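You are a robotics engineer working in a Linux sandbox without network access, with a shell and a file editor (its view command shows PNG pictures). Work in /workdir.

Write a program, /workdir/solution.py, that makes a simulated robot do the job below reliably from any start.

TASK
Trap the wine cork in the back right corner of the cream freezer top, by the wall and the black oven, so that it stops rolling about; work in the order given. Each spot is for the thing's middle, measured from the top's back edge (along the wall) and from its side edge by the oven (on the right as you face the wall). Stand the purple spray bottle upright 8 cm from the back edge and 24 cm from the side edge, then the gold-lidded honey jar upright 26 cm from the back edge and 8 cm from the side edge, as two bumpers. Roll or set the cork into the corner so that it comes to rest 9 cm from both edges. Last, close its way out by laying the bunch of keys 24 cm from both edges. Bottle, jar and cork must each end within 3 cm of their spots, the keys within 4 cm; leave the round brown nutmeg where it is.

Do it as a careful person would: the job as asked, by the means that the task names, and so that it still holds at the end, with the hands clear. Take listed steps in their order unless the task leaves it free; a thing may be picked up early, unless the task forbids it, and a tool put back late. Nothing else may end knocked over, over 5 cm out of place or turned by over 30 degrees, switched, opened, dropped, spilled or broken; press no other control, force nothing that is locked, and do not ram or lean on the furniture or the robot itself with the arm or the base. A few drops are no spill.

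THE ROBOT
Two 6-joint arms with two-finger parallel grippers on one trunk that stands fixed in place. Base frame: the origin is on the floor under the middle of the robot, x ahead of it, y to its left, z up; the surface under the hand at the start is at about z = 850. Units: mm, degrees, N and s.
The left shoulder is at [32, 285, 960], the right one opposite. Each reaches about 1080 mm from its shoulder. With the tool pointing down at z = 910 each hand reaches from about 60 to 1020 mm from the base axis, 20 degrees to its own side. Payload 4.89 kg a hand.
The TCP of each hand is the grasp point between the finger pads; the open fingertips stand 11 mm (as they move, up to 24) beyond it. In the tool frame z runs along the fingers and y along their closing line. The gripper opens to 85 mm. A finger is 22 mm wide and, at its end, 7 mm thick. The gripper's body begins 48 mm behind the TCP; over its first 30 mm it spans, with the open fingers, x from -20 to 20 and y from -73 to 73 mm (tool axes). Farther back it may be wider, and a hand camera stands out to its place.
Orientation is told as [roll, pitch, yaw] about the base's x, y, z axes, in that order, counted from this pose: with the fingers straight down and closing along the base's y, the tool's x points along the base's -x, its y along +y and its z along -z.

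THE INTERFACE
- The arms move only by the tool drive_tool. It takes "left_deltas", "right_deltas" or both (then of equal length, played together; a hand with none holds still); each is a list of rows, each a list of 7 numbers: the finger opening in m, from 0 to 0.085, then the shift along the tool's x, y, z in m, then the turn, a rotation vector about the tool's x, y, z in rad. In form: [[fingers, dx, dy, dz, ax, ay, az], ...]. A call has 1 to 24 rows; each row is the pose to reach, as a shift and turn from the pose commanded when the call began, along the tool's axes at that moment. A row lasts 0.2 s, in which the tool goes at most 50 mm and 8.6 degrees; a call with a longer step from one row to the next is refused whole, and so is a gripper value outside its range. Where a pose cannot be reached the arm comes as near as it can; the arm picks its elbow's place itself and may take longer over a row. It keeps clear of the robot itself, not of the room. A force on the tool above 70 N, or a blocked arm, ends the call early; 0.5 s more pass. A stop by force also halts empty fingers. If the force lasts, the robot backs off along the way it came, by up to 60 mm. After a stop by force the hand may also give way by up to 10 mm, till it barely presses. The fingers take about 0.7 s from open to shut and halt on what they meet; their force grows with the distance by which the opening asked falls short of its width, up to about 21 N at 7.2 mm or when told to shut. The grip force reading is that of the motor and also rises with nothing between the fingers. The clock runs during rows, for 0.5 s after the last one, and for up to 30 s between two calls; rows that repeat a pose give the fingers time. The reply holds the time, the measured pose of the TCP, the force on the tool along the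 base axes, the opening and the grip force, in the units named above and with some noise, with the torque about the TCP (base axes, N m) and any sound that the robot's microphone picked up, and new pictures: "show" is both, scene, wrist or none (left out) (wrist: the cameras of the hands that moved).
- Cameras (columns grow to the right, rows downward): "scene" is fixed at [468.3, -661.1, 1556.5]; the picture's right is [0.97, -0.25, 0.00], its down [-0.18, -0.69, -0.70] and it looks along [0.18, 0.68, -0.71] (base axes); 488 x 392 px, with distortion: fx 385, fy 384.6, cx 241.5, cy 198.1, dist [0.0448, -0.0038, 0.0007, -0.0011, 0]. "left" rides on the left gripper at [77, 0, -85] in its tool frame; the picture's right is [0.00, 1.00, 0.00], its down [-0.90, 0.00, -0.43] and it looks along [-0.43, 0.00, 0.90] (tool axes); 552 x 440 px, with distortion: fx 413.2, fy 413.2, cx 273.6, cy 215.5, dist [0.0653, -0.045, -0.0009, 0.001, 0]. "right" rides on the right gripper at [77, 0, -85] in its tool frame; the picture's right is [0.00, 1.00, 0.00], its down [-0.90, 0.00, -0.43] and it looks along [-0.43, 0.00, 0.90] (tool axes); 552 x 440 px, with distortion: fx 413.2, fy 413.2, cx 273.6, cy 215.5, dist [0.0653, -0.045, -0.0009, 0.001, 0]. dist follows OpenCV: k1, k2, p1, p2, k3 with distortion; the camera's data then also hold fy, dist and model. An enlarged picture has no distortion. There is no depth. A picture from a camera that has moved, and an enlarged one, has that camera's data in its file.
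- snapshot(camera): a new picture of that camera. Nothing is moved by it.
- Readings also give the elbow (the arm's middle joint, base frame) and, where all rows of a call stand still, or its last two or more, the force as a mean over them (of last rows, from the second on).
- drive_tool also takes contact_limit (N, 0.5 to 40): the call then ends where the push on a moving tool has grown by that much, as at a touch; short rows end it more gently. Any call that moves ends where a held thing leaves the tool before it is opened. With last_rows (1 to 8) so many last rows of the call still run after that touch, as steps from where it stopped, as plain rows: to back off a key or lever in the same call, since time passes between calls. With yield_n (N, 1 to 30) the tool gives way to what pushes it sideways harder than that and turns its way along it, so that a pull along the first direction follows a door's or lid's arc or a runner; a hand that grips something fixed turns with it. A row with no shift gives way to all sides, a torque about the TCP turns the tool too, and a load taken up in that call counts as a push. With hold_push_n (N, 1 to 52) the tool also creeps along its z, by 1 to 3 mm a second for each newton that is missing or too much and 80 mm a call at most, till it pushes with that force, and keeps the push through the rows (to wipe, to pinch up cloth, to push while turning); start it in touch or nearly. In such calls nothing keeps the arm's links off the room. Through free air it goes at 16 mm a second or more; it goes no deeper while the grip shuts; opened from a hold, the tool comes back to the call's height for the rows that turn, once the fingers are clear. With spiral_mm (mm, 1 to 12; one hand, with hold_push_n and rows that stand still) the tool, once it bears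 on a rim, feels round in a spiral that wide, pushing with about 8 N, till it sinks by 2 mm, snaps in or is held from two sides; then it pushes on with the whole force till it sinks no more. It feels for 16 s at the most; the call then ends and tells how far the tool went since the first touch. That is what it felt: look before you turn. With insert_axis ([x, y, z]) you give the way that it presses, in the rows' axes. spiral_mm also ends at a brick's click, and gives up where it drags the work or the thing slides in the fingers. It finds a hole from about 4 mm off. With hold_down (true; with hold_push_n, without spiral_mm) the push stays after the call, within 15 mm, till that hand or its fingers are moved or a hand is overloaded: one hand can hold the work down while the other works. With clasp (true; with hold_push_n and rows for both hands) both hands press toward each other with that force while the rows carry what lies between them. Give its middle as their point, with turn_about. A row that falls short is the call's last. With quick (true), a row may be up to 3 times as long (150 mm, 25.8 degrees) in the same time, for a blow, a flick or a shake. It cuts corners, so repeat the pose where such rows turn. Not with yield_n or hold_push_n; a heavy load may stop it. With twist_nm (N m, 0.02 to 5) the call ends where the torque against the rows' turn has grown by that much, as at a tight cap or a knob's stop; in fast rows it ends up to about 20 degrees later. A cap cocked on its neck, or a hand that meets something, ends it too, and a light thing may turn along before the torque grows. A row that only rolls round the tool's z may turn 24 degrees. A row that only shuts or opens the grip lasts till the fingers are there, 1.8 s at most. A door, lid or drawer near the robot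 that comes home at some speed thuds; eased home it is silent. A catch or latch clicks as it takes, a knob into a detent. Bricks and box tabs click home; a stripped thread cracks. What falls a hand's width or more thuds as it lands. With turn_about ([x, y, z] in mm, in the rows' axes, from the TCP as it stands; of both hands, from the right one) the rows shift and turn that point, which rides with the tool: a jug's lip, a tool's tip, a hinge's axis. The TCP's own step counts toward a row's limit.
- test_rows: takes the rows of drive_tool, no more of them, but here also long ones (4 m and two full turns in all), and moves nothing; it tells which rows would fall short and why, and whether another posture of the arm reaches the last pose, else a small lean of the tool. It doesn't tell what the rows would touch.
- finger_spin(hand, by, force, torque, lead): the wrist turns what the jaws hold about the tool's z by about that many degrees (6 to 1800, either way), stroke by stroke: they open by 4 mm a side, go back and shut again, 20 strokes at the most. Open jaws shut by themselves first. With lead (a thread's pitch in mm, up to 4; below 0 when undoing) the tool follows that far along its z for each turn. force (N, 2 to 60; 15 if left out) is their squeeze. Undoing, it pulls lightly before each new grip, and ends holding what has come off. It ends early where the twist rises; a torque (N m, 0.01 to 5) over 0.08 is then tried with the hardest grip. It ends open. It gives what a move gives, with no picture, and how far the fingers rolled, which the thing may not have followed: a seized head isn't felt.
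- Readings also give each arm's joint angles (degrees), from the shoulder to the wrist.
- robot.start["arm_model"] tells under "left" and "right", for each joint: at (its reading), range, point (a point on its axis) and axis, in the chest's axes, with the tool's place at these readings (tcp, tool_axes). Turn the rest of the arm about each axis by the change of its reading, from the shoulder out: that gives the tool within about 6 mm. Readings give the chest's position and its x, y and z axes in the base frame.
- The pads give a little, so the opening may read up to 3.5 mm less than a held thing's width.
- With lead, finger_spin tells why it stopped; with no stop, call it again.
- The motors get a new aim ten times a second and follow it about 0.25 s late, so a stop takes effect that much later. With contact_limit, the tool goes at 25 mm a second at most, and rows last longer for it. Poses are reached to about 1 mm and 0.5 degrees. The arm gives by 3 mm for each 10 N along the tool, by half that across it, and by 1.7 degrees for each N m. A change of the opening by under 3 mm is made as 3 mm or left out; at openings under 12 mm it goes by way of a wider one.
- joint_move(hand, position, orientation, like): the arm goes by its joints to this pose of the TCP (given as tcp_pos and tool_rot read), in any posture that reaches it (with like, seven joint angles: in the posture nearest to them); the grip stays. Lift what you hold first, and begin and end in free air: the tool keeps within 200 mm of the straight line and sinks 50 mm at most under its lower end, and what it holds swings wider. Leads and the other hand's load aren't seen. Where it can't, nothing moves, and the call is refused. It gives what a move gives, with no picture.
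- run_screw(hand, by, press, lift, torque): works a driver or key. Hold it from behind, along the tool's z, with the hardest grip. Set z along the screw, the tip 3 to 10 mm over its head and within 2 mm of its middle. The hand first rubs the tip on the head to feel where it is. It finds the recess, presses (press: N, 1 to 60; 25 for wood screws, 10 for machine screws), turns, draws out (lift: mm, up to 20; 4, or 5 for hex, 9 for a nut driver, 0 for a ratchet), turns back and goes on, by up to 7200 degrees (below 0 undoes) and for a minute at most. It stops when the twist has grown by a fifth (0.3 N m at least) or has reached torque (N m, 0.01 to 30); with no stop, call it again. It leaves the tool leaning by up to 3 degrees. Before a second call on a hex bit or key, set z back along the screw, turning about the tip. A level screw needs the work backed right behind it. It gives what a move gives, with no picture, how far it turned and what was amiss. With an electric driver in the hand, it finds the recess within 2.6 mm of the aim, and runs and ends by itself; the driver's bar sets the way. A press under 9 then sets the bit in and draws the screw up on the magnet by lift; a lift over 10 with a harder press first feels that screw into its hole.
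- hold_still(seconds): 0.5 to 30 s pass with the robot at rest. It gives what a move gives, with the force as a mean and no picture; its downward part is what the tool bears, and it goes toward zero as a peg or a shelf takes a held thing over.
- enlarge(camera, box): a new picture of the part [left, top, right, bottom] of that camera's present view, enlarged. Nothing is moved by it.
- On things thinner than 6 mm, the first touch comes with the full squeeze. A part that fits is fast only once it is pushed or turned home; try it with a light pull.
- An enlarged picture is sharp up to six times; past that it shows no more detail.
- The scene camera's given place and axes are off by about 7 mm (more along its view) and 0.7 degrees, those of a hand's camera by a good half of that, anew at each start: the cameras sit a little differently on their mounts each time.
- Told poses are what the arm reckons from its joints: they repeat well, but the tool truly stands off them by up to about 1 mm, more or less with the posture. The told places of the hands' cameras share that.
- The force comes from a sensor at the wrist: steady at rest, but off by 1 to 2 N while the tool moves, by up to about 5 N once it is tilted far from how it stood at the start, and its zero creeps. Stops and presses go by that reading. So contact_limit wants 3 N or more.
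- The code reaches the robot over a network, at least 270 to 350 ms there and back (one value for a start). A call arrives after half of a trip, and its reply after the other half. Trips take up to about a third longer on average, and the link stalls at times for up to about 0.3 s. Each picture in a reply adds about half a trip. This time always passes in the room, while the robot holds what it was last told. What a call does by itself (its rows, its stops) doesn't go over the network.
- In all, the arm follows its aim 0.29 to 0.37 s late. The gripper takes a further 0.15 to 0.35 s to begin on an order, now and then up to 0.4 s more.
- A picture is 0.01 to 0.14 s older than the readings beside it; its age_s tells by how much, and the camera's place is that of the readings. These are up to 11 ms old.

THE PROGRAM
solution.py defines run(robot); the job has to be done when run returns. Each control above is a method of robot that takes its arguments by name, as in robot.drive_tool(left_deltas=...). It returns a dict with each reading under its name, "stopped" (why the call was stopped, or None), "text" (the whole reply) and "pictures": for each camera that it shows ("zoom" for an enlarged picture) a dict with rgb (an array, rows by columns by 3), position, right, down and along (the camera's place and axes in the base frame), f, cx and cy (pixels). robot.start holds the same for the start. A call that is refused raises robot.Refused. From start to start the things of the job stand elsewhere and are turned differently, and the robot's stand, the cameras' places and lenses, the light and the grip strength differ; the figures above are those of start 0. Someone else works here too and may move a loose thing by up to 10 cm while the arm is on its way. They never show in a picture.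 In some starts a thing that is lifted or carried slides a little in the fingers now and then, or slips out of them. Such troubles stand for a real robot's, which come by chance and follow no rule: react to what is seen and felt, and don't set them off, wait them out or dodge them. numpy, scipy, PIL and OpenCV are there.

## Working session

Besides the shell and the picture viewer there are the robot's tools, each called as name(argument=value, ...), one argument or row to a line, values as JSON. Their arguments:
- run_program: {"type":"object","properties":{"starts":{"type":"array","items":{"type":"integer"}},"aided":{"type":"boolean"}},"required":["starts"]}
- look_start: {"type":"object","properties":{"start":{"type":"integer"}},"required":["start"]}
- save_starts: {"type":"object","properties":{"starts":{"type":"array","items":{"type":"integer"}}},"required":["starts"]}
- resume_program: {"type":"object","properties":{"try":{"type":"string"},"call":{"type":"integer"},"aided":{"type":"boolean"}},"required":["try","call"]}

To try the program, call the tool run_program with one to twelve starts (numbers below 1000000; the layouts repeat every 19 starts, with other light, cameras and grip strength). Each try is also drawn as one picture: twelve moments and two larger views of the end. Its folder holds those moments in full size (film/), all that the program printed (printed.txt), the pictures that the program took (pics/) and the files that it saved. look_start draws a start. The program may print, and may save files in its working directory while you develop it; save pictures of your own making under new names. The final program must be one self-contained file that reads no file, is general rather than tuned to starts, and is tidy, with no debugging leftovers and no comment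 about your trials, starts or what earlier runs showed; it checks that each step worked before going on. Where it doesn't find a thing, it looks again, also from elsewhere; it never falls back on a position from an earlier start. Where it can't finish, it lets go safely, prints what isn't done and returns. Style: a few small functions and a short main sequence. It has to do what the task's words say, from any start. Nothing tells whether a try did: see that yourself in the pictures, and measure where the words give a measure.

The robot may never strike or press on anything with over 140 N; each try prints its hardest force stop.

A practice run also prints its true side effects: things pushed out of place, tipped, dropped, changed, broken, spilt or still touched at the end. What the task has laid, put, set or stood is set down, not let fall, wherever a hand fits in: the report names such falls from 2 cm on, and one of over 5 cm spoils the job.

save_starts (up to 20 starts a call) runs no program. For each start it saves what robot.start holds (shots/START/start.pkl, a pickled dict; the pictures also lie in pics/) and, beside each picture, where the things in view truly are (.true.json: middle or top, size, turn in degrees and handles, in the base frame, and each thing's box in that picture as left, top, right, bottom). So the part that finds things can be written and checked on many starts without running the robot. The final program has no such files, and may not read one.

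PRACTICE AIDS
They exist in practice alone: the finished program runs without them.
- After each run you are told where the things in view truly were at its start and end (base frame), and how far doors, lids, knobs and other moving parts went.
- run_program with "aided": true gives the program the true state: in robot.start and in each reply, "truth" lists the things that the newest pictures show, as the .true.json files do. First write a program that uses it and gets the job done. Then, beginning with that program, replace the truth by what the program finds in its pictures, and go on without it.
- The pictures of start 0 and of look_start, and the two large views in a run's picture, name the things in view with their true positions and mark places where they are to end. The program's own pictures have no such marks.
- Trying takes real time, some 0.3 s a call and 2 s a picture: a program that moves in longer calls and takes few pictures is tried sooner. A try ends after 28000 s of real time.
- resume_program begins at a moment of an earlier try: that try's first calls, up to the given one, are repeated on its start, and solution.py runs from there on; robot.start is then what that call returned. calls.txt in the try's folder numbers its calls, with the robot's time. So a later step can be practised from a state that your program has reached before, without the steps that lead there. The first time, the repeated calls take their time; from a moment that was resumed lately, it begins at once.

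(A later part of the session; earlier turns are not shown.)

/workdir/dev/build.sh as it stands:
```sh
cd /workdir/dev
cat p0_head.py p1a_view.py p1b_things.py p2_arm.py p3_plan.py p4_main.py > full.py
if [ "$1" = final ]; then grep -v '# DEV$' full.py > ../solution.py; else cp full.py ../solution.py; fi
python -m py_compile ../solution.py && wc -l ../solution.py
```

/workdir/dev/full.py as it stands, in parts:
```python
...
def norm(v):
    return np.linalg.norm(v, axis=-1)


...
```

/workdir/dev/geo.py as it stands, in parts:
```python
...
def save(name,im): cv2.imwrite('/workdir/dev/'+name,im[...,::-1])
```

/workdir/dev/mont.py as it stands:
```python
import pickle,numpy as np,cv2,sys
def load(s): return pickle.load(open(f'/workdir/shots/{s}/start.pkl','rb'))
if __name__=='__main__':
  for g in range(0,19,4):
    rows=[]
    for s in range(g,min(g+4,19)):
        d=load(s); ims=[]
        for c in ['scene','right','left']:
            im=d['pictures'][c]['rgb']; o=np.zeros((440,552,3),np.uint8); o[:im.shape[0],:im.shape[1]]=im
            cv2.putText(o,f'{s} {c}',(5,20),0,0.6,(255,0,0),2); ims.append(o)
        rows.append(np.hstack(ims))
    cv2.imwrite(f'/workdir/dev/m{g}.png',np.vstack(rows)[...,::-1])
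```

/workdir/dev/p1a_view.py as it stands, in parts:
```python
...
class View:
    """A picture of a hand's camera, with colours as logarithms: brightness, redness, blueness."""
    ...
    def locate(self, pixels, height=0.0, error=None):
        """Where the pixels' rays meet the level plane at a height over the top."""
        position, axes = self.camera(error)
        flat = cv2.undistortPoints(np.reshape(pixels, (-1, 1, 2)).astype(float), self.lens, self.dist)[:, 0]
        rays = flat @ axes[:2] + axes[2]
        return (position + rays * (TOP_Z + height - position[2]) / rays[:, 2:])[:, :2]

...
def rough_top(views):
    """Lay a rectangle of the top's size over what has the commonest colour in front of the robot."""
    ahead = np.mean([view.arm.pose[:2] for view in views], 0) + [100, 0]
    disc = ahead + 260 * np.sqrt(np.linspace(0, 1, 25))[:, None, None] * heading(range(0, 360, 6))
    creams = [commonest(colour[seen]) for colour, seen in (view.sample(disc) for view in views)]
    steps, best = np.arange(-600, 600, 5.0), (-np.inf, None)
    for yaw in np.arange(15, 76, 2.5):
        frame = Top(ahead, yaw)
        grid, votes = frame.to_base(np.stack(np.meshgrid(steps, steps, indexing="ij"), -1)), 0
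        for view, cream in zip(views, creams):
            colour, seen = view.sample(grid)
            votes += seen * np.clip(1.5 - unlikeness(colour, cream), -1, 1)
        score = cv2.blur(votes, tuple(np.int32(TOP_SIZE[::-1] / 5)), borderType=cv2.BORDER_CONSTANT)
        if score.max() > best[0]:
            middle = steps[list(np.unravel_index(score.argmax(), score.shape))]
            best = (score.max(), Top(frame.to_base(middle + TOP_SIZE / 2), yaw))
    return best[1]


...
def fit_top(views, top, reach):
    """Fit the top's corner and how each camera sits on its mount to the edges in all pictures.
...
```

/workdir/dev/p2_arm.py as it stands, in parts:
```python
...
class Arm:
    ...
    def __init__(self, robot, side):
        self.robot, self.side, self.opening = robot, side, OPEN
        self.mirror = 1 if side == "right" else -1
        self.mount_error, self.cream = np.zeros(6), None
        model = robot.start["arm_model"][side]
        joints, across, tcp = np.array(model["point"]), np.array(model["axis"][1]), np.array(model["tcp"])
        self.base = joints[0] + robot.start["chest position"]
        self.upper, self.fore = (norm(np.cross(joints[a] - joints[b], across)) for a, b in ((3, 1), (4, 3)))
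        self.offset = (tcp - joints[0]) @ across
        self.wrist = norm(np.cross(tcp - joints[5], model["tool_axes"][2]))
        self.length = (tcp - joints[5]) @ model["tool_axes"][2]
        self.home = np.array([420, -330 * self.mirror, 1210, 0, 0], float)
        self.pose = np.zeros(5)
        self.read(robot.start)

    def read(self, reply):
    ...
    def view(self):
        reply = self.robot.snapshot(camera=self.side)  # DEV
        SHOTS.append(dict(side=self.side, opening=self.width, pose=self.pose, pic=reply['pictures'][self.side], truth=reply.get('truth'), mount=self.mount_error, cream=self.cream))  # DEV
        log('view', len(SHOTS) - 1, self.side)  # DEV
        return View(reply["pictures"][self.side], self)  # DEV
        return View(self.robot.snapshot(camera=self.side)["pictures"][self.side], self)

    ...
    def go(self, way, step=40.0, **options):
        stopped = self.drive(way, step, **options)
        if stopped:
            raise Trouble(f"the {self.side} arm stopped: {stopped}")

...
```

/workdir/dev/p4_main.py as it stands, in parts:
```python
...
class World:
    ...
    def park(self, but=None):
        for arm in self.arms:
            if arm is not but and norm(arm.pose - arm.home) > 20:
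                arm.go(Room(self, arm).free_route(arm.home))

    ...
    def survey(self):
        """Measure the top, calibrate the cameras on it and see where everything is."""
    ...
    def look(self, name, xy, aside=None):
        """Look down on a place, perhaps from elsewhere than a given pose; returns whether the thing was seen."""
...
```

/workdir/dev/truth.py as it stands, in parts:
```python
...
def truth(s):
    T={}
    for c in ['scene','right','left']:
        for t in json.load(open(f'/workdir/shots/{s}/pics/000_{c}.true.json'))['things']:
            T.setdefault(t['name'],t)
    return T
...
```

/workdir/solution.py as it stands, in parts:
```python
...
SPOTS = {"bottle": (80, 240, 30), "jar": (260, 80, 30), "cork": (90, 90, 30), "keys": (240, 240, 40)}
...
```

```bash
cd /workdir/dev; cat p4_main.py
```

```text
# ---------------------------------------------------------------- keeping track

class World:
    """The arms, the top and where the things on it were last seen."""

    def __init__(self, robot):
        self.arms = [Arm(robot, "left"), Arm(robot, "right")]
        self.places, self.tries, self.picks = {}, dict.fromkeys(SPOTS, 0), []
        views = [View(robot.start["pictures"][arm.side], arm) for arm in self.arms]
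        self.top, _ = fit_top(views, rough_top(views), 22)

    def spot(self, name):
        return self.top.to_base([EDGE_MARGIN - SPOTS[name][0], -SPOTS[name][1]])

    def off_spot(self, name):
        """The thing's distance from its spot, as a share of what is allowed."""
        return norm(self.places[name][:2] - self.spot(name)) / SPOTS[name][2] if name in self.places else np.inf

    def astray(self):
        """The things that are not well on their spots; the more tries, the more of the tolerance may be used."""
        return [name for name in SPOTS if self.off_spot(name) > min(0.4 + 0.05 * self.tries[name], 0.7)]

    def park(self, but=None):
        for arm in self.arms:
            if arm is not but and norm(arm.pose - arm.home) > 20:
                arm.go(Room(self, arm).free_route(arm.home))

    def travel(self, arm, pose):
        self.park(but=arm)
        arm.opening = OPEN
        arm.go(Room(self, arm).free_route(pose))

    def tour(self, arm, shift):
        """Views of the whole top and its edges."""
        for x, y, z, yaw, tilt in SURVEY:
            pose = np.array([x, y * arm.mirror, z, yaw * arm.mirror, tilt], float)
            pose[:2] += self.top.to_base(shift - TOP_SIZE / 2)
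            poses = np.repeat([pose], 30, 0)
            poses[:, :2] = np.linspace(pose[:2], arm.home[:2], 30)
            for pose in poses[Room(self, arm).clearance(poses) > 30][:1]:
                self.travel(arm, pose)
                yield arm.view()

    def survey(self):
        """Measure the top, calibrate the cameras on it and see where everything is."""
        for arm in self.arms:
            arm.go([[*arm.pose[:2], arm.home[2], 0, 0], arm.home])
        views = []
        for shift in ([0, 0], [60, -60], [-40, 60]):
            views += [view for arm in self.arms for view in self.tour(arm, shift)]
            for reach in (20, 8, 5):
                self.top, support = fit_top(views, self.top, reach)
            if support >= 25:
                break
        else:
            raise Impasse("the edges of the top are not to be made out")
        for arm in self.arms:
            arm.cream = np.median(np.vstack([view.top_colours(self.top) for view in views if view.arm is arm]), 0)
        self.observe(views)
        for name in PARTS:
            if name not in self.places:
                self.search(name)

    def observe(self, views, wanted=None):
        """Note where the things are; returns whether the wanted one was seen."""
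        seen = False
        for name in PARTS:
            sightings = [s for view in views for s in Finder(view, name, self.top, self.places).sightings()]
            best = max(sightings, key=Sighting.grade, default=None)
            if best: log('   ', name, np.round(best.place, 1), 'uv', np.round(self.top.to_top(best.place[:2])), 'fit %.2f share %.2f' % (best.fit, best.share))  # DEV
            if best is None or best.grade() < LEAST_GRADE[name]:
                continue
            if name == wanted or name not in self.places:
                self.places[name], seen = best.place, seen or name == wanted
            elif best.grade() > LEAST_GRADE[name] + 0.2 and norm(best.place[:2] - self.places[name][:2]) > 15:
                log('OTHER MOVED', name, np.round(self.places[name]), np.round(best.place))  # DEV
                self.places[name] = best.place
        return seen

    def look(self, name, xy, aside=None):
        """Look down on a place, perhaps from elsewhere than a given pose; returns whether the thing was seen."""
        options = [option for arm in self.arms for option in viewpoints(self, arm, on_top(xy, BULK[name][1]))
                   if aside is None or min(norm(option[2][:3] - pose[:3]) for pose in aside) > 110]
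        if not options:
            return False
        _, arm, pose = min(options, key=lambda option: option[0])
        self.travel(arm, pose)
        return self.observe([arm.view()], name)

    def search(self, name):
        """Look for a thing all over the top."""
        self.places.pop(name, None)
        return any(self.look(name, xy) for xy in self.top.grid(90, 170).reshape(-1, 2))

    def locate(self, name):
        """Get a good look at a thing from above; if it is not where it was, look from elsewhere."""
        for _ in range(3):
            aim = self.places[name][:2] if name in self.places else None
            if aim is not None and (self.look(name, aim) or self.look(name, aim, [arm.pose for arm in self.arms])):
                if norm(self.places[name][:2] - aim) < 30:
                    return
            elif not self.search(name):
                raise Impasse(f"the {name} is nowhere to be seen")

    def confirm(self, arm, name, leeway):
        """Check from close by that a thing is still where it was; returns the small correction."""
        finder = Finder(arm.view(), name, self.top, self.places)
        sighting = finder.judge(finder.refine(self.places[name], turn=0))
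        shift = sighting.place[:2] - self.places[name][:2]
        log('    confirm', name, np.round(shift, 1), 'fit %.2f share %.2f' % (sighting.fit, sighting.share))  # DEV
        if sighting.fit < 0.15 or norm(shift) > leeway:
            raise Trouble(f"the {name} is no longer where it was")
        self.places[name] = sighting.place
        return shift


# ---------------------------------------------------------------- the job

def next_move(world, name):
    """A move to the thing's spot; failing that, one that clears its way or brings it within better reach."""
    plan = plan_move(world, name, world.spot(name))
    if plan:
        return plan
    ends = np.array([world.spot(name), world.places[name][:2]])
    in_way = [other for other in SPOTS if other != name and other in world.places and world.off_spot(other) > 1
              and norm(ends - world.places[other][:2]).min() < BULK[name][0] + BULK[other][0] + 50]
    for thing in [*in_way, name]:
        world.locate(thing)
        plan = next(filter(None, (plan_move(world, thing, spot) for spot in free_spots(world, thing))), None)
        if plan:
            return plan
    raise Trouble(f"there is no way to move the {name}")


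def reach_for(world, plan):
    """Bring the open fingers round the thing, watching that it stays where it is."""
    arm = plan.arm
    shift = world.confirm(arm, plan.name, 12)
    plan.pick[:2] += shift
    plan.carry[0, :2] += shift
    arm.opening = plan.grip.opening
    arm.go([backed_off(plan.pick, BULK[plan.name][1] - plan.grip.point[1] + 25)], 20)
    world.confirm(arm, plan.name, 5 + 2 * world.tries[plan.name])
    arm.go([plan.pick], 5, contact_limit=6)


def check_held(plan):
    if not plan.arm.holding or abs(plan.arm.width - plan.grip.width) > 6:
        raise Trouble(f"the {plan.name} is not properly in the fingers")


def carry(plan):
    """Take the thing and carry it just above the top; stop as soon as it touches anything."""
    arm = plan.arm
    empty = arm.weigh()
    arm.grip(0)
    check_held(plan)
    arm.go(plan.carry[:1], 10)
    check_held(plan)
    if plan.grip.weight and arm.weigh() - empty < plan.grip.weight / 2:
        raise Trouble(f"the {plan.name} did not come off the top")
    arm.go(plan.carry[1:], 15, contact_limit=3 if plan.grip.weight else 6)
    check_held(plan)


def set_down(world, plan):
    """Lower whatever is held until it touches the top, and note where the thing is now."""
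    arm, place = plan.arm, world.places[plan.name]
    if arm.holding:
        arm.drive([[*arm.pose[:2], min(plan.pick[2], plan.put[2]) - 4, *arm.pose[3:]]], 2.5, contact_limit=4)
    turn = arm.pose[3] - plan.pick[3]
    xy = arm.pose[:2] + (place[:2] - plan.pick[:2]) @ heading([turn, turn + 90])
    world.places[plan.name] = np.array([*xy, place[2] + turn])


def let_go(world, plan):
    """Open the hand and draw it back along its fingers, or upward where there is no room for that."""
    arm = plan.arm
    arm.grip(plan.grip.opening)
    low = raised(arm.pose, plan.put[2] - arm.pose[2])   # the hand is higher if the thing has slid
    back = backed_off(low, STAND_OFF)
    free = Room(world, arm, arm.opening, plan.name).clearance(np.linspace(arm.pose, back, 5)).min() > -3
    arm.go([back if free else raised(low, 70)], 20)


def move(world, plan):
    """Carry out a plan; whatever happens, it ends with the thing on the top and the hand drawn back."""
    stand_off = backed_off(plan.pick, STAND_OFF)
    world.picks.append(plan.pick)
    world.travel(plan.arm, stand_off)
    try:
        reach_for(world, plan)
    except Trouble:
        plan.arm.go([stand_off], 20)
        raise
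    try:
        carry(plan)
    finally:
        set_down(world, plan)
        let_go(world, plan)


def first_astray(world):
    """Look at the things in the order of work, as far as the first that is not on its spot."""
    for name in SPOTS:
        world.locate(name)
        log('OFF', name, round(world.off_spot(name) * SPOTS[name][2], 1))  # DEV
        if name in world.astray():
            break
    return next(iter(world.astray()), None)


def arrange(world):
    """Move one thing after the other; before each move and at the end, see that the earlier ones have stayed."""
    for _ in range(MOST_MOVES):
        try:
            name = first_astray(world)
            if name is None:
                return
            world.tries[name] += 1
            move(world, next_move(world, name))
        except Trouble as trouble:
            print(f"Looking again: {trouble}.")
            log('TROUBLE', trouble)  # DEV
    raise Impasse("too many moves have gone wrong")


def run(robot):
    world = World(robot)
    try:
        world.survey()
        arrange(world)
    except (Impasse, Trouble, robot.Refused) as trouble:
        print(f"Stopped: {trouble}. Not known to be in place: {', '.join(world.astray()) or 'nothing'}.")
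    finally:  # DEV
        import pickle; pickle.dump((SHOTS, world.top.corner, world.top.yaw), open('views.pkl', 'wb'))  # DEV
    try:
        world.park()
    except (Trouble, robot.Refused) as trouble:
        print(f"The hands are not parked: {trouble}.")
```

```bash
cd /workdir/dev; cat > /tmp/odd.py <<'E'
import sys,os,types
sys.path.insert(0,'/workdir/dev')
from truth import *
rows=[]
for s in sorted(map(int,os.listdir('/workdir/shots'))):
    st=load(s); rows.append((s,st['left_tcp_pos'],st['right_tcp_pos'],st['left_tool_rot'],st['right_tool_rot']))
for r in sorted(rows,key=lambda r:r[2][1])[:10]: print(r[0],r[0]%19,r[1:])
print()
for r in sorted(rows,key=lambda r:-r[1][1])[:4]: print(r[0],r[0]%19,r[1:])
print()
for r in sorted(rows,key=lambda r:min(r[1][2],r[2][2]))[:4]: print(r[0],r[0]%19,r[1:])
print()
for r in sorted(rows,key=lambda r:-max(map(abs,r[3]+r[4])))[:4]: print(r[0],r[0]%19,r[1:])
E
python3 /tmp/odd.py; cat truth.py; cat mock.py | head -80
```

```text
348 6 ([656.4, 341.7, 1113.2], [382.1, -622.3, 1088.8], [0.0, 0.0, 0.0], [-0.1, -0.1, 0.0])
329 6 ([537.1, 161.4, 1138.7], [380.6, -622.1, 1074.5], [0.0, -0.1, 0.0], [0.0, 0.1, 0.0])
342 0 ([509.7, 231.8, 1139.2], [634.8, -393.0, 1094.0], [-0.1, 0.0, 0.0], [0.0, 0.0, 0.0])
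400 1 ([590.4, 220.1, 1077.6], [624.4, -378.6, 1125.6], [0.0, 0.0, 0.0], [0.1, 0.0, 0.0])
413 14 ([545.0, 128.3, 1146.8], [555.3, -373.9, 1169.4], [0.0, 0.0, -0.1], [0.0, -0.1, 0.1])
332 9 ([546.1, 127.7, 1140.2], [661.9, -372.4, 1111.0], [0.0, 0.0, 0.0], [0.0, 0.0, 0.0])
318 14 ([528.2, 187.3, 1152.8], [507.0, -370.8, 1109.9], [0.0, 0.0, 0.0], [0.1, 0.0, -0.1])
312 8 ([509.6, 234.9, 1158.6], [656.2, -370.3, 1106.9], [0.0, 0.0, 0.0], [0.0, 0.0, 0.0])
375 14 ([549.7, 108.7, 1087.0], [573.1, -370.1, 1171.9], [0.0, -0.1, 0.0], [0.0, 0.0, 0.0])
398 18 ([532.0, 177.2, 1141.3], [665.3, -366.9, 1072.6], [-0.1, 0.0, 0.0], [0.0, 0.0, 0.0])

348 6 ([656.4, 341.7, 1113.2], [382.1, -622.3, 1088.8], [0.0, 0.0, 0.0], [-0.1, -0.1, 0.0])
317 13 ([669.9, 336.4, 1094.2], [524.5, -195.8, 1173.0], [0.0, 0.2, 0.0], [0.0, 0.1, 0.0])
391 11 ([615.8, 332.9, 1089.2], [510.6, -231.8, 1101.4], [0.1, 0.0, 0.0], [0.0, 0.0, -0.1])
365 4 ([636.8, 329.2, 1105.0], [534.5, -169.1, 1135.6], [0.0, 0.0, 0.0], [0.0, 0.0, 0.0])

398 18 ([532.0, 177.2, 1141.3], [665.3, -366.9, 1072.6], [-0.1, 0.0, 0.0], [0.0, 0.0, 0.0])
133 0 ([664.3, 247.1, 1073.6], [519.9, -212.2, 1101.8], [0.0, 0.0, -0.1], [0.0, 0.0, 0.0])
127 13 ([554.0, 239.7, 1075.3], [665.5, -308.6, 1073.9], [0.0, 0.0, 0.0], [0.0, 0.0, 0.0])
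337 14 ([542.7, 140.7, 1160.8], [550.7, -310.5, 1073.9], [0.0, -0.1, 0.0], [0.0, 0.0, 0.0])

403 4 ([488.6, 274.3, 1160.0], [653.0, -232.2, 1075.8], [0.0, 0.1, -0.1], [0.2, -0.2, -0.5])
103 8 ([517.3, 215.1, 1139.6], [506.0, -241.2, 1119.3], [0.0, -0.1, 0.0], [0.1, -0.3, 0.1])
327 4 ([496.5, 259.9, 1162.5], [534.6, -167.8, 1136.5], [0.0, 0.0, 0.0], [0.1, -0.1, 0.3])
0 0 ([527.6, 187.8, 1148.9], [560.1, -218.1, 1121.1], [-0.1, 0.0, 0.0], [0.1, -0.1, 0.2])
import json,numpy as np
from mont import load
def truth(s):
    T={}
    for c in ['scene','right','left']:
        for t in json.load(open(f'/workdir/shots/{s}/pics/000_{c}.true.json'))['things']:
            T.setdefault(t['name'],t)
    return T
if __name__=='__main__':
  for s in range(19):
    T=truth(s); d=load(s)
    print('---',s,'L',d['left_tcp_pos'],'R',d['right_tcp_pos'],'cam',d['pictures']['scene']['position'], d['pictures']['scene']['f'],d['pictures']['left']['f'])
    for n,t in T.items():
        if 'door key' in n: continue
        print('   ',n,t.get('centre',t.get('top')),t.get('size'),t.get('yaw'),t.get('tilt'),t.get('foot_top_z'))
    print('    nkeys',sum('door key' in n for n in T))
import sys,runpy,io,contextlib,os,time
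from truth import *
from scipy.spatial.transform import Rotation as Rot
D=np.diag([-1.,1,-1])
class Mock:
    def __init__(s,i):
        s.start=load(i); s.tr=list(truth(i).values()); s.start['truth']=s.tr; s.r=dict(s.start); s.n=0; s.rows=0; s.held=None
    def drive_tool(s,**k):
        h='left' if 'left_deltas' in k else 'right'; rows=np.array(k[h+'_deltas']); s.n+=1; s.rows+=len(rows)
        assert 1<=len(rows)<=24
        pr=np.vstack([np.zeros(6),rows[:,1:]]); assert np.linalg.norm(np.diff(pr[:,:3],axis=0),axis=1).max()<0.05
        Q=Rot.from_rotvec(pr[:,3:]); assert np.degrees((Q[:-1].inv()*Q[1:]).magnitude()).max()<8.6
        R=Rot.from_euler('xyz',s.r[h+'_tool_rot'],degrees=True).as_matrix()@D
        s.r[h+'_tcp_pos']=list(s.r[h+'_tcp_pos']+R@rows[-1,1:4]*1000)
        s.r[h+'_tool_rot']=list(Rot.from_matrix(R@Rot.from_rotvec(rows[-1,4:]).as_matrix()@D).as_euler('xyz',degrees=True))
        p=np.array(s.r[h+'_tcp_pos'])
        if rows[-1,0]==0 and s.held is None:
            s.held=min([t for t in s.tr if t['name'] in('spray bottle','honey jar','cork','key bunch')],key=lambda t:np.linalg.norm(t['centre'][:2]-p[:2]))
        if rows[-1,0]>0: s.held=None
        if s.held: s.held['centre'][:2]=p[:2]
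        s.r[h+'_grip_width']=rows[-1,0]*1000
        return dict(s.r)
    def snapshot(s,camera): return dict(s.r)
if __name__=='__main__':
    os.chdir('/tmp')
    for i in map(int,sys.argv[1:]):
        m=Mock(i); b=io.StringIO(); t=time.time()
        with contextlib.redirect_stdout(b): runpy.run_path('/workdir/solution.py')['run'](m)
        print(i,m.n,m.rows,round(time.time()-t,1),[l for l in b.getvalue().split('\n') if 'TROUBLE' in l])
```

```bash
cd /workdir; python3 - <<'E'
from PIL import Image
ims=[Image.open(f'shots/{s}/pics/000_{c}.png').convert('RGB') for s in (348,329) for c in ('scene','left','right')]
W=Image.new('RGB',(552*3,440*2))
for i,im in enumerate(ims): W.paste(im,((i%3)*552,(i//3)*440))
W.save('dev/a.png')
E
cd dev; python3 - <<'E'
from truth import *
for s in (6,348,329):
    print(s,{n:(t.get('centre',t.get('top')),t.get('yaw')) for n,t in truth(s).items() if 'door key' not in n})
E
```

```text
6 {'spray bottle': ([810.0, -214.0, 943.0], -56.0), 'freezer top': ([661.0, -39.0, 850.0], -135.0), 'honey jar': ([482.0, 20.0, 900.0], -55.0), 'cork': ([693.0, -105.0, 860.0], -164.0), 'key bunch': ([647.0, 272.0, 856.0], -68.0), 'nutmeg': ([621.0, -327.0, 858.0], -135.0)}
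348 {'spray bottle': ([810.0, -214.0, 943.0], -56.0), 'freezer top': ([661.0, -39.0, 850.0], -135.0), 'honey jar': ([482.0, 20.0, 900.0], -55.0), 'cork': ([693.0, -105.0, 860.0], -164.0), 'key bunch': ([647.0, 272.0, 856.0], -68.0), 'dishwasher power button': ([679.0, -540.0, 768.0], None), 'nutmeg': ([621.0, -327.0, 858.0], -135.0)}
329 {'spray bottle': ([810.0, -214.0, 943.0], -56.0), 'freezer top': ([661.0, -39.0, 850.0], -135.0), 'honey jar': ([482.0, 20.0, 900.0], -55.0), 'cork': ([693.0, -105.0, 860.0], -164.0), 'key bunch': ([647.0, 272.0, 856.0], -68.0), 'dishwasher power button': ([679.0, -540.0, 768.0], None), 'nutmeg': ([621.0, -327.0, 858.0], -135.0)}
```

View /workdir/dev/a.png

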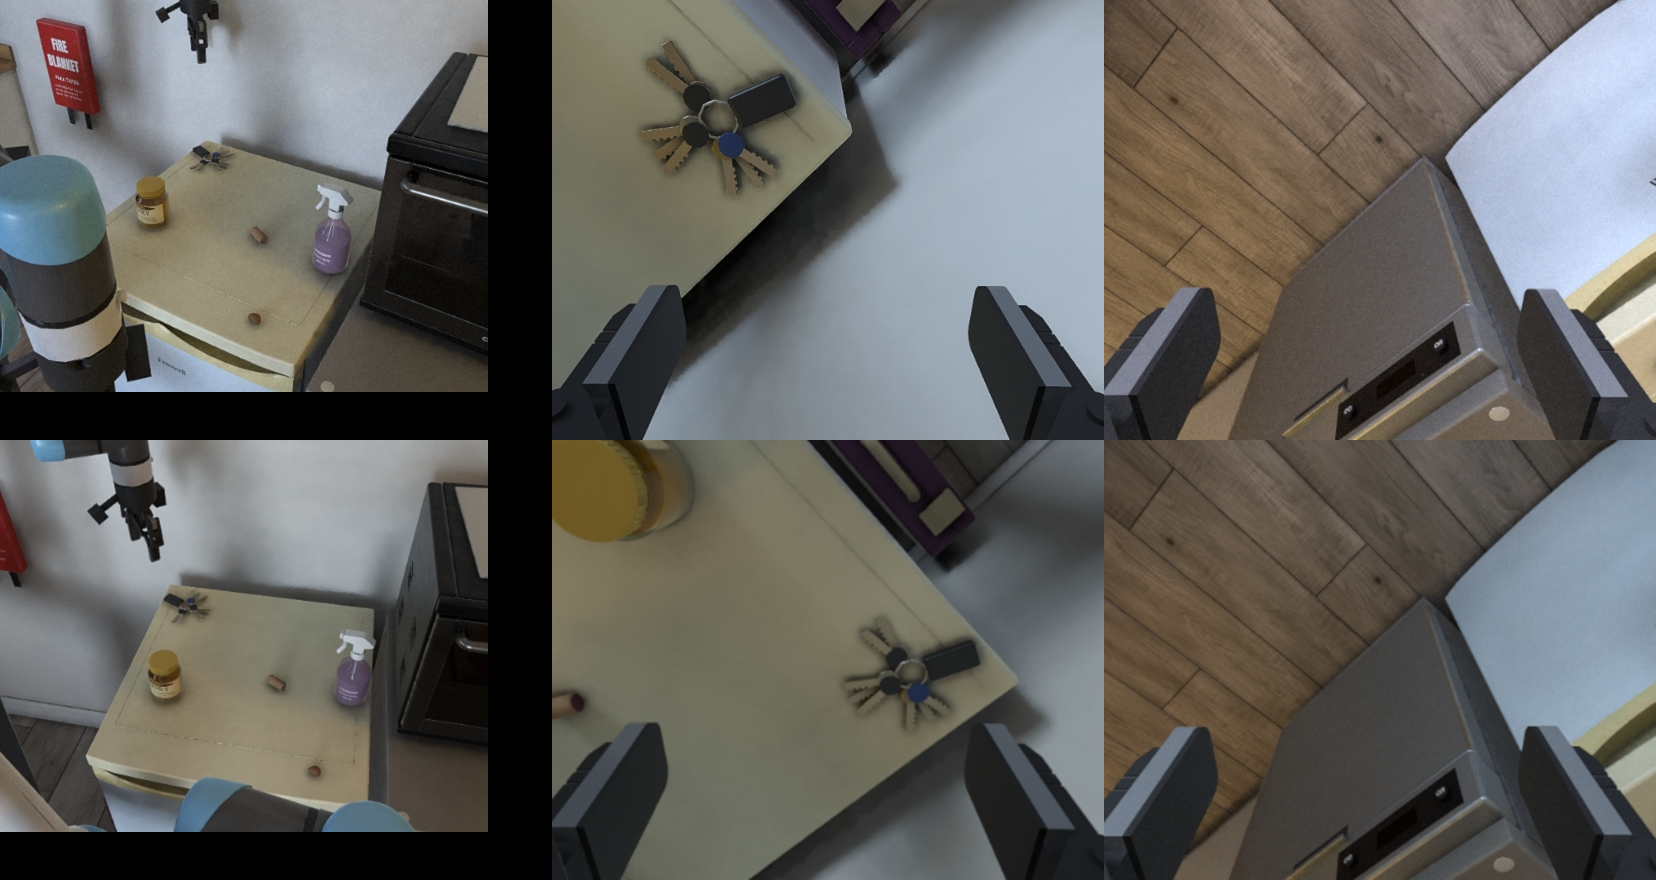

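```bash
cd /workdir/dev; python3 - <<'E'
import re
p=open('p1a_view.py').read()
p=p.replace('''    """Lay a rectangle of the top's size over what has the commonest colour in front of the robot."""
    ahead = np.mean([view.arm.pose[:2] for view in views], 0) + [100, 0]
''','''    """Lay a rectangle of the top's size over what has the commonest colour where the cameras look."""
    ahead = np.mean([view.locate(view.lens[:2, 2])[0] for view in views], 0)
''')
open('p1a_view.py','w').write(p)
p=open('p2_arm.py').read()
p=p.replace('''        self.home = np.array([420, -330 * self.mirror, 1210, 0, 0], float)
''','''        self.home = np.array([420, -330 * self.mirror, 1210, 0, 0], float)
        self.lookout = np.array([500, -150 * self.mirror, 1210, 0, 0], float)
''')
open('p2_arm.py','w').write(p)
p=open('p4_main.py').read()
p=p.replace('''        self.places, self.tries, self.picks = {}, dict.fromkeys(SPOTS, 0), []
        views = [View(robot.start["pictures"][arm.side], arm) for arm in self.arms]
        self.top, _ = fit_top(views, rough_top(views), 22)
''','''        self.top, self.places = None, {}
        self.tries, self.picks = dict.fromkeys(SPOTS, 0), []
''')
p=p.replace('''    def tour(self, arm, shift):''','''    def glance(self):
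        """A first estimate of the top, from each hand held high in front of the robot."""
        views = []
        for arm in self.arms:
            arm.go([[*arm.pose[:2], *arm.lookout[2:]], arm.lookout])
            views.append(arm.view())
            arm.go([arm.home])
        self.top, _ = fit_top(views, rough_top(views), 22)

    def tour(self, arm, shift):''')
p=p.replace('''        for arm in self.arms:
            arm.go([[*arm.pose[:2], arm.home[2], 0, 0], arm.home])
        views = []
        for shift''','''        views = []
        for shift''')
p=p.replace('''    try:
        world.survey()
''','''    try:
        world.glance()
        world.survey()
''')
p=p.replace('''    try:
        world.park()
    except (Trouble''','''    try:
        if world.top is not None:
            world.park()
    except (Trouble''')
open('p4_main.py','w').write(p)
E
sh build.sh final; cd ..; diff dev/final_v2.py solution.py; awk '{ if (length>118) print FILENAME": "FNR": "length }' solution.py; md5sum solution.py; cp solution.py dev/final_v3.py
```

```text
959 ../solution.py
202a203,213
> def unlikeness(colours, colour):
>     """Below 1 for what may well be the same surface in one picture."""
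>     return norm((colours - colour) / [0.3, 0.12, 0.14])
> 
> 
> def commonest(colours):
>     """The colour that most of these are like."""
>     alike = unlikeness(colours[:, None], colours) < 1
>     return np.median(colours[alike[alike.sum(1).argmax()]], 0)
> 
> 
204,207c215,218
<     """Lay a rectangle of the top's size over what has the colour of the surface between the hands."""
<     ends = np.array([view.arm.pose[:2] for view in views])
<     between = np.linspace(*ends, 40)[4:-4, None] + np.linspace([-50, 0], [50, 0], 11)
<     creams = [np.median(colour[seen], 0) for colour, seen in (view.sample(between) for view in views)]
---
>     """Lay a rectangle of the top's size over what has the commonest colour where the cameras look."""
>     ahead = np.mean([view.locate(view.lens[:2, 2])[0] for view in views], 0)
>     disc = ahead + 260 * np.sqrt(np.linspace(0, 1, 25))[:, None, None] * heading(range(0, 360, 6))
>     creams = [commonest(colour[seen]) for colour, seen in (view.sample(disc) for view in views)]
210c221
<         frame = Top(ends.mean(0) + [100, 0], yaw)
---
>         frame = Top(ahead, yaw)
214c225
<             votes += seen * np.clip(1.5 - norm((colour - cream) / [0.3, 0.12, 0.14]), -1, 1)
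---
>             votes += seen * np.clip(1.5 - unlikeness(colour, cream), -1, 1)
405a417
>         self.lookout = np.array([500, -150 * self.mirror, 1210, 0, 0], float)
714,716c726,727
<         self.places, self.tries, self.picks = {}, dict.fromkeys(SPOTS, 0), []
<         views = [View(robot.start["pictures"][arm.side], arm) for arm in self.arms]
<         self.top, _ = fit_top(views, rough_top(views), 22)
---
>         self.top, self.places = None, {}
>         self.tries, self.picks = dict.fromkeys(SPOTS, 0), []
738a750,758
>     def glance(self):
>         """A first estimate of the top, from each hand held high in front of the robot."""
>         views = []
>         for arm in self.arms:
>             arm.go([[*arm.pose[:2], *arm.lookout[2:]], arm.lookout])
>             views.append(arm.view())
>             arm.go([arm.home])
>         self.top, _ = fit_top(views, rough_top(views), 22)
> 
752,753d771
<         for arm in self.arms:
<             arm.go([[*arm.pose[:2], arm.home[2], 0, 0], arm.home])
931a950
>         world.glance()
937c956,957
<         world.park()
---
>         if world.top is not None:
>             world.park()
bb672c85cdec7ba118cd9ff29cc4a173  solution.py
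```

run_program(
  starts=[238,329,348],
)

```text
start 238: the program ran to its end; ended at 364 s after 125 calls; force stops 0; side effects: none; picture: runs/023_start238/film.png
truly, at the start (base frame, mm): spray bottle middle [843.0, -184.0, 943.0], turned -119.0 degrees; freezer top top [732.0, -39.0, 850.0], turned -135.0 degrees; honey jar middle [557.0, 81.0, 900.0], turned 31.0 degrees; cork middle [660.0, -249.0, 860.0], turned -42.0 degrees; key bunch middle [623.0, 191.0, 856.0], turned -90.0 degrees; third door key middle [654.0, 173.0, 858.0], turned to -0.0 degrees (shut -14.0, open 14.0); first door key middle [656.0, 167.0, 851.0], turned to 0.0 degrees (shut -14.0, open 14.0); second door key middle [655.0, 158.0, 855.0], turned to -0.0 degrees (shut -14.0, open 14.0); eighth door key middle [592.0, 155.0, 855.0], turned to 0.0 degrees (shut -14.0, open 14.0); seventh door key middle [590.0, 162.0, 851.0], turned to 0.0 degrees (shut -14.0, open 14.0); sixth door key middle [630.0, 135.0, 858.0], turned to 0.0 degrees (shut -14.0, open 14.0); fifth door key middle [619.0, 134.0, 855.0], turned to 0.0 degrees (shut -14.0, open 14.0); fourth door key middle [626.0, 134.0, 851.0], turned to 0.0 degrees (shut -14.0, open 14.0); nutmeg middle [724.0, -294.0, 858.0], turned -135.0 degrees; spray trigger middle [857.0, -158.0, 991.0], turned to -0.0 degrees (shut 0.0, open 20.0)
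truly, at the end (base frame, mm): spray bottle middle [907.0, 85.0, 943.0], turned -145.0 degrees; freezer top top [732.0, -39.0, 850.0], turned -135.0 degrees; honey jar middle [893.0, -156.0, 900.0], turned 29.0 degrees; key bunch middle [795.0, -13.0, 856.0], turned -85.0 degrees
truly, parts that move: third door key turns from -14 (shut) to 14 (open) degrees: -0 at the start, -0 to -0 on the way, -0 at the end; first door key turns from -14 (shut) to 14 (open) degrees: 0 at the start, -0.1 to 0.4 on the way, 0.4 at the end; second door key turns from -14 (shut) to 14 (open) degrees: -0 at the start, -0 to -0 on the way, -0 at the end; eighth door key turns from -14 (shut) to 14 (open) degrees: 0 at the start, 0 to 0 on the way, -0 at the end; seventh door key turns from -14 (shut) to 14 (open) degrees: 0 at the start, -0.1 to 0 on the way, -0.1 at the end; sixth door key turns from -14 (shut) to 14 (open) degrees: 0 at the start, 0 to 0 on the way, -0 at the end; fifth door key turns from -14 (shut) to 14 (open) degrees: 0 at the start, 0 to 0 on the way, -0 at the end; fourth door key turns from -14 (shut) to 14 (open) degrees: 0 at the start, -0.4 to 0 on the way, -0.4 at the end

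start 329: the program ran to its end; ended at 380 s after 128 calls; force stops 0; side effects: none; picture: runs/023_start329/film.png
truly, at the start (base frame, mm): spray bottle middle [810.0, -214.0, 943.0], turned -56.0 degrees; freezer top top [661.0, -39.0, 850.0], turned -135.0 degrees; honey jar middle [482.0, 20.0, 900.0], turned -55.0 degrees; cork middle [693.0, -105.0, 860.0], turned -164.0 degrees; key bunch middle [647.0, 272.0, 856.0], turned -68.0 degrees; eighth door key middle [632.0, 227.0, 855.0], turned to 0.0 degrees (shut -14.0, open 14.0); seventh door key middle [628.0, 232.0, 851.0], turned to 0.0 degrees (shut -14.0, open 14.0); fifth door key middle [665.0, 218.0, 855.0], turned to 0.0 degrees (shut -14.0, open 14.0); sixth door key middle [675.0, 223.0, 858.0], turned to 0.0 degrees (shut -14.0, open 14.0); fourth door key middle [671.0, 220.0, 851.0], turned to 0.0 degrees (shut -14.0, open 14.0); third door key middle [682.0, 267.0, 858.0], turned to -0.0 degrees (shut -14.0, open 14.0); second door key middle [690.0, 253.0, 855.0], turned to -0.0 degrees (shut -14.0, open 14.0); first door key middle [687.0, 262.0, 851.0], turned to 0.0 degrees (shut -14.0, open 14.0); dishwasher power button middle [679.0, -540.0, 768.0], slid to -0.0 (shut 0.0, open 3.0); nutmeg middle [621.0, -327.0, 858.0], turned -135.0 degrees
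truly, at the end (base frame, mm): spray bottle middle [841.0, 85.0, 943.0], turned 4.0 degrees; freezer top top [661.0, -39.0, 850.0], turned -135.0 degrees; honey jar middle [828.0, -155.0, 900.0], turned -57.0 degrees; cork middle [941.0, -29.0, 860.0], turned -155.0 degrees; key bunch middle [724.0, -16.0, 856.0], turned -65.0 degrees; nutmeg middle [621.0, -327.0, 858.0], turned -135.0 degrees
truly, parts that move: eighth door key turns from -14 (shut) to 14 (open) degrees: 0 at the start, 0 to 0 on the way, -0 at the end; seventh door key turns from -14 (shut) to 14 (open) degrees: 0 at the start, -0.1 to 0 on the way, -0.1 at the end; fifth door key turns from -14 (shut) to 14 (open) degrees: 0 at the start, 0 to 0 on the way, -0 at the end; sixth door key turns from -14 (shut) to 14 (open) degrees: 0 at the start, -0.1 to 0 on the way, -0.1 at the end; fourth door key turns from -14 (shut) to 14 (open) degrees: 0 at the start, -0.3 to 0 on the way, -0.3 at the end; third door key turns from -14 (shut) to 14 (open) degrees: -0 at the start, -0 to -0 on the way, 0 at the end; second door key turns from -14 (shut) to 14 (open) degrees: -0 at the start, -0 to -0 on the way, -0 at the end; first door key turns from -14 (shut) to 14 (open) degrees: 0 at the start, -0.3 to 0 on the way, -0.1 at the end
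Looking again: the jar is no longer where it was.

start 348: the program ran to its end; ended at 430 s after 152 calls; force stops 0; side effects: none; picture: runs/023_start348/film.png
truly, at the start (base frame, mm): spray bottle middle [810.0, -214.0, 943.0], turned -56.0 degrees; freezer top top [661.0, -39.0, 850.0], turned -135.0 degrees; honey jar middle [482.0, 20.0, 900.0], turned -55.0 degrees; cork middle [693.0, -105.0, 860.0], turned -164.0 degrees; key bunch middle [647.0, 272.0, 856.0], turned -68.0 degrees; third door key middle [682.0, 267.0, 858.0], turned to -0.0 degrees (shut -14.0, open 14.0); first door key middle [687.0, 262.0, 851.0], turned to 0.0 degrees (shut -14.0, open 14.0); second door key middle [690.0, 253.0, 855.0], turned to -0.0 degrees (shut -14.0, open 14.0); sixth door key middle [675.0, 223.0, 858.0], turned to 0.0 degrees (shut -14.0, open 14.0); eighth door key middle [632.0, 227.0, 855.0], turned to 0.0 degrees (shut -14.0, open 14.0); seventh door key middle [628.0, 232.0, 851.0], turned to 0.0 degrees (shut -14.0, open 14.0); fifth door key middle [665.0, 218.0, 855.0], turned to 0.0 degrees (shut -14.0, open 14.0); fourth door key middle [671.0, 220.0, 851.0], turned to 0.0 degrees (shut -14.0, open 14.0); dishwasher power button middle [679.0, -540.0, 768.0], slid to -0.0 (shut 0.0, open 3.0); nutmeg middle [621.0, -327.0, 858.0], turned -135.0 degrees
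truly, at the end (base frame, mm): spray bottle middle [838.0, 85.0, 943.0], turned 5.0 degrees; freezer top top [661.0, -39.0, 850.0], turned -135.0 degrees; honey jar middle [828.0, -154.0, 900.0], turned -54.0 degrees; cork middle [938.0, -30.0, 860.0], turned -166.0 degrees; key bunch middle [723.0, -15.0, 856.0], turned -75.0 degrees; nutmeg middle [621.0, -327.0, 858.0], turned -135.0 degrees
truly, parts that move: third door key turns from -14 (shut) to 14 (open) degrees: -0 at the start, -0.5 to -0 on the way, -0.5 at the end; first door key turns from -14 (shut) to 14 (open) degrees: 0 at the start, 0 to 14 on the way, 13.9 at the end; second door key turns from -14 (shut) to 14 (open) degrees: -0 at the start, -0 to 0.3 on the way, 0.3 at the end; sixth door key turns from -14 (shut) to 14 (open) degrees: 0 at the start, -0.4 to 1.2 on the way, 1.2 at the end; eighth door key turns from -14 (shut) to 14 (open) degrees: 0 at the start, 0 to 0.2 on the way, 0.2 at the end; seventh door key turns from -14 (shut) to 14 (open) degrees: 0 at the start, -0.1 to 2.5 on the way, 2.1 at the end; fifth door key turns from -14 (shut) to 14 (open) degrees: 0 at the start, -0.5 to 0 on the way, -0.3 at the end; fourth door key turns from -14 (shut) to 14 (open) degrees: 0 at the start, -0.9 to 1 on the way, 0.9 at the end
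Looking again: the right arm stopped: stopped in row 4 (right hand): the force on the tool changed by as much as was asked; the commanded pose now lies on the row's line, as far along as the tool got.
Looking again: the left arm stopped: stopped in row 5 (left hand): the held thing left the tool; the commanded pose is now the measured one.
```

View /workdir/runs/023_start238/film.png

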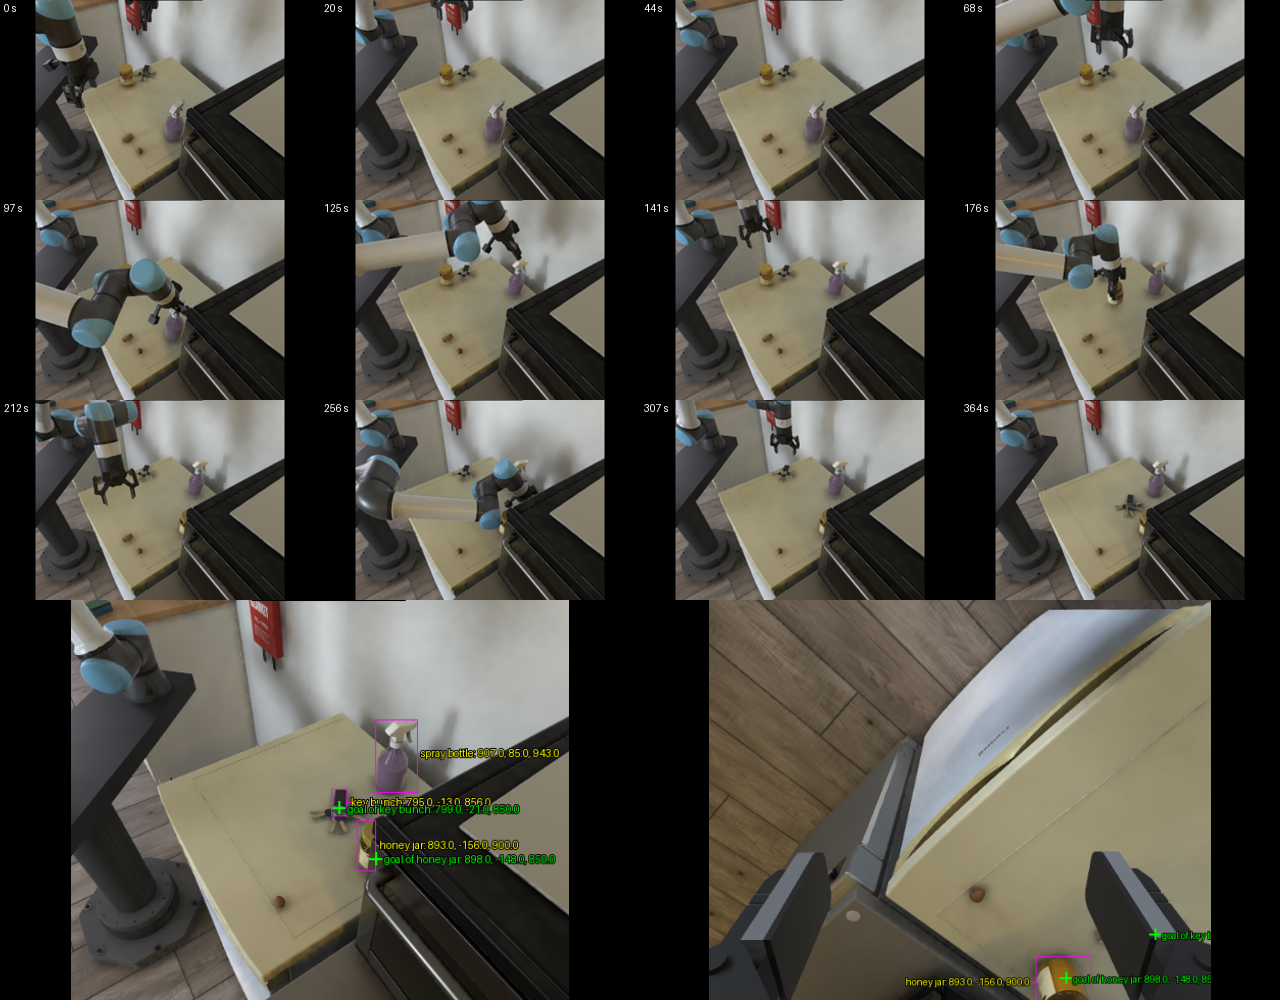

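```bash
cd /workdir; cat /tmp/px.py; ls runs/023_start238 runs/023_start238/pics | tail -30; ls runs | tail -12
```

```text
import json,sys,numpy as np,cv2
d=json.load(open(sys.argv[1])); u,v=map(float,sys.argv[2:4])
K=np.array([[d['f'],0,d['cx']],[0,d['fy'],d['cy']],[0,0,1]])
x,y=cv2.undistortPoints(np.array([[[u,v]]]),K,np.array(d['dist']))[0,0]
r=x*np.array(d['right'])+y*np.array(d['down'])+np.array(d['along']); p=np.array(d['position'])
print(np.round(p+r*(860.5-p[2])/r[2]))
093_left.json
093_left.png
095_left.json
095_left.png
098_left.json
098_left.png
101_right.json
101_right.png
104_right.json
104_right.png
120_left.json
120_left.png
122_left.json
122_left.png
127_right.json
127_right.png
131_left.json
131_left.png
134_left.json
134_left.png
136_left.json
136_left.png
147_left.json
147_left.png
150_left.json
150_left.png
152_left.json
152_left.png
154_left.json
154_left.png
015_start231
015_start232
016_start233
016_start234
016_start235
016_start236
016_start237
016_start238
016_start239
023_start238
023_start329
023_start348
```

```bash
cat > /tmp/corkview.py <<'E'
import json,sys,glob,numpy as np,cv2
sys.path.insert(0,'/workdir/dev')
from truth import truth
tiles=[]
for run in sys.argv[1:]:
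    s=int(run.split('start')[1]); c=np.array(truth(s%19)['freezer top']['top'][:2])
    goal=np.array([940,-21])+c-[661,-39]
    best=None
    for f in sorted(glob.glob(f'/workdir/runs/{run}/pics/*_left.json')+glob.glob(f'/workdir/runs/{run}/pics/*_right.json'))[-4:]:
        d=json.load(open(f)); K=np.array([[d['f'],0,d['cx']],[0,d['fy'],d['cy']],[0,0,1]])
        R=np.array([d['right'],d['down'],d['along']]); p=np.array(d['position'])
        a=np.radians(np.arange(0,360,10)); P=np.c_[goal[0]+30*np.cos(a),goal[1]+30*np.sin(a),860.5+0*a]
        P=np.vstack([P,[*goal,860.5]])
        px=cv2.projectPoints((P-p)@R.T,np.zeros(3),np.zeros(3),K,np.array(d['dist']))[0][:,0]
        off=np.linalg.norm(px[-1]-[d['cx'],d['cy']])
        if best is None or off<best[0]: best=(off,f,px)
    off,f,px=best
    im=cv2.imread(f[:-5]+'.png'); cv2.polylines(im,[np.int32(px[:-1]*16)],True,(0,255,0),1,cv2.LINE_AA,4)
    cv2.drawMarker(im,tuple(np.int32(px[-1]).tolist()),(0,255,0),cv2.MARKER_CROSS,8)
    cv2.putText(im,run+' '+f.split('/')[-1],(5,18),0,0.55,(0,0,255),2); tiles.append(im)
    print(run,f,goal)
while len(tiles)%3: tiles.append(0*tiles[0])
cv2.imwrite('/workdir/dev/a.png',np.vstack([np.hstack(tiles[i:i+3]) for i in range(0,len(tiles),3)]))
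E
cd /workdir/dev; python3 /tmp/corkview.py 023_start238 016_start239 023_start329
```

```text
023_start238 /workdir/runs/023_start238/pics/152_left.json [1011.  -21.]
016_start239 /workdir/runs/016_start239/pics/149_left.json [1011.  -21.]
023_start329 /workdir/runs/023_start329/pics/154_left.json [940. -21.]
```

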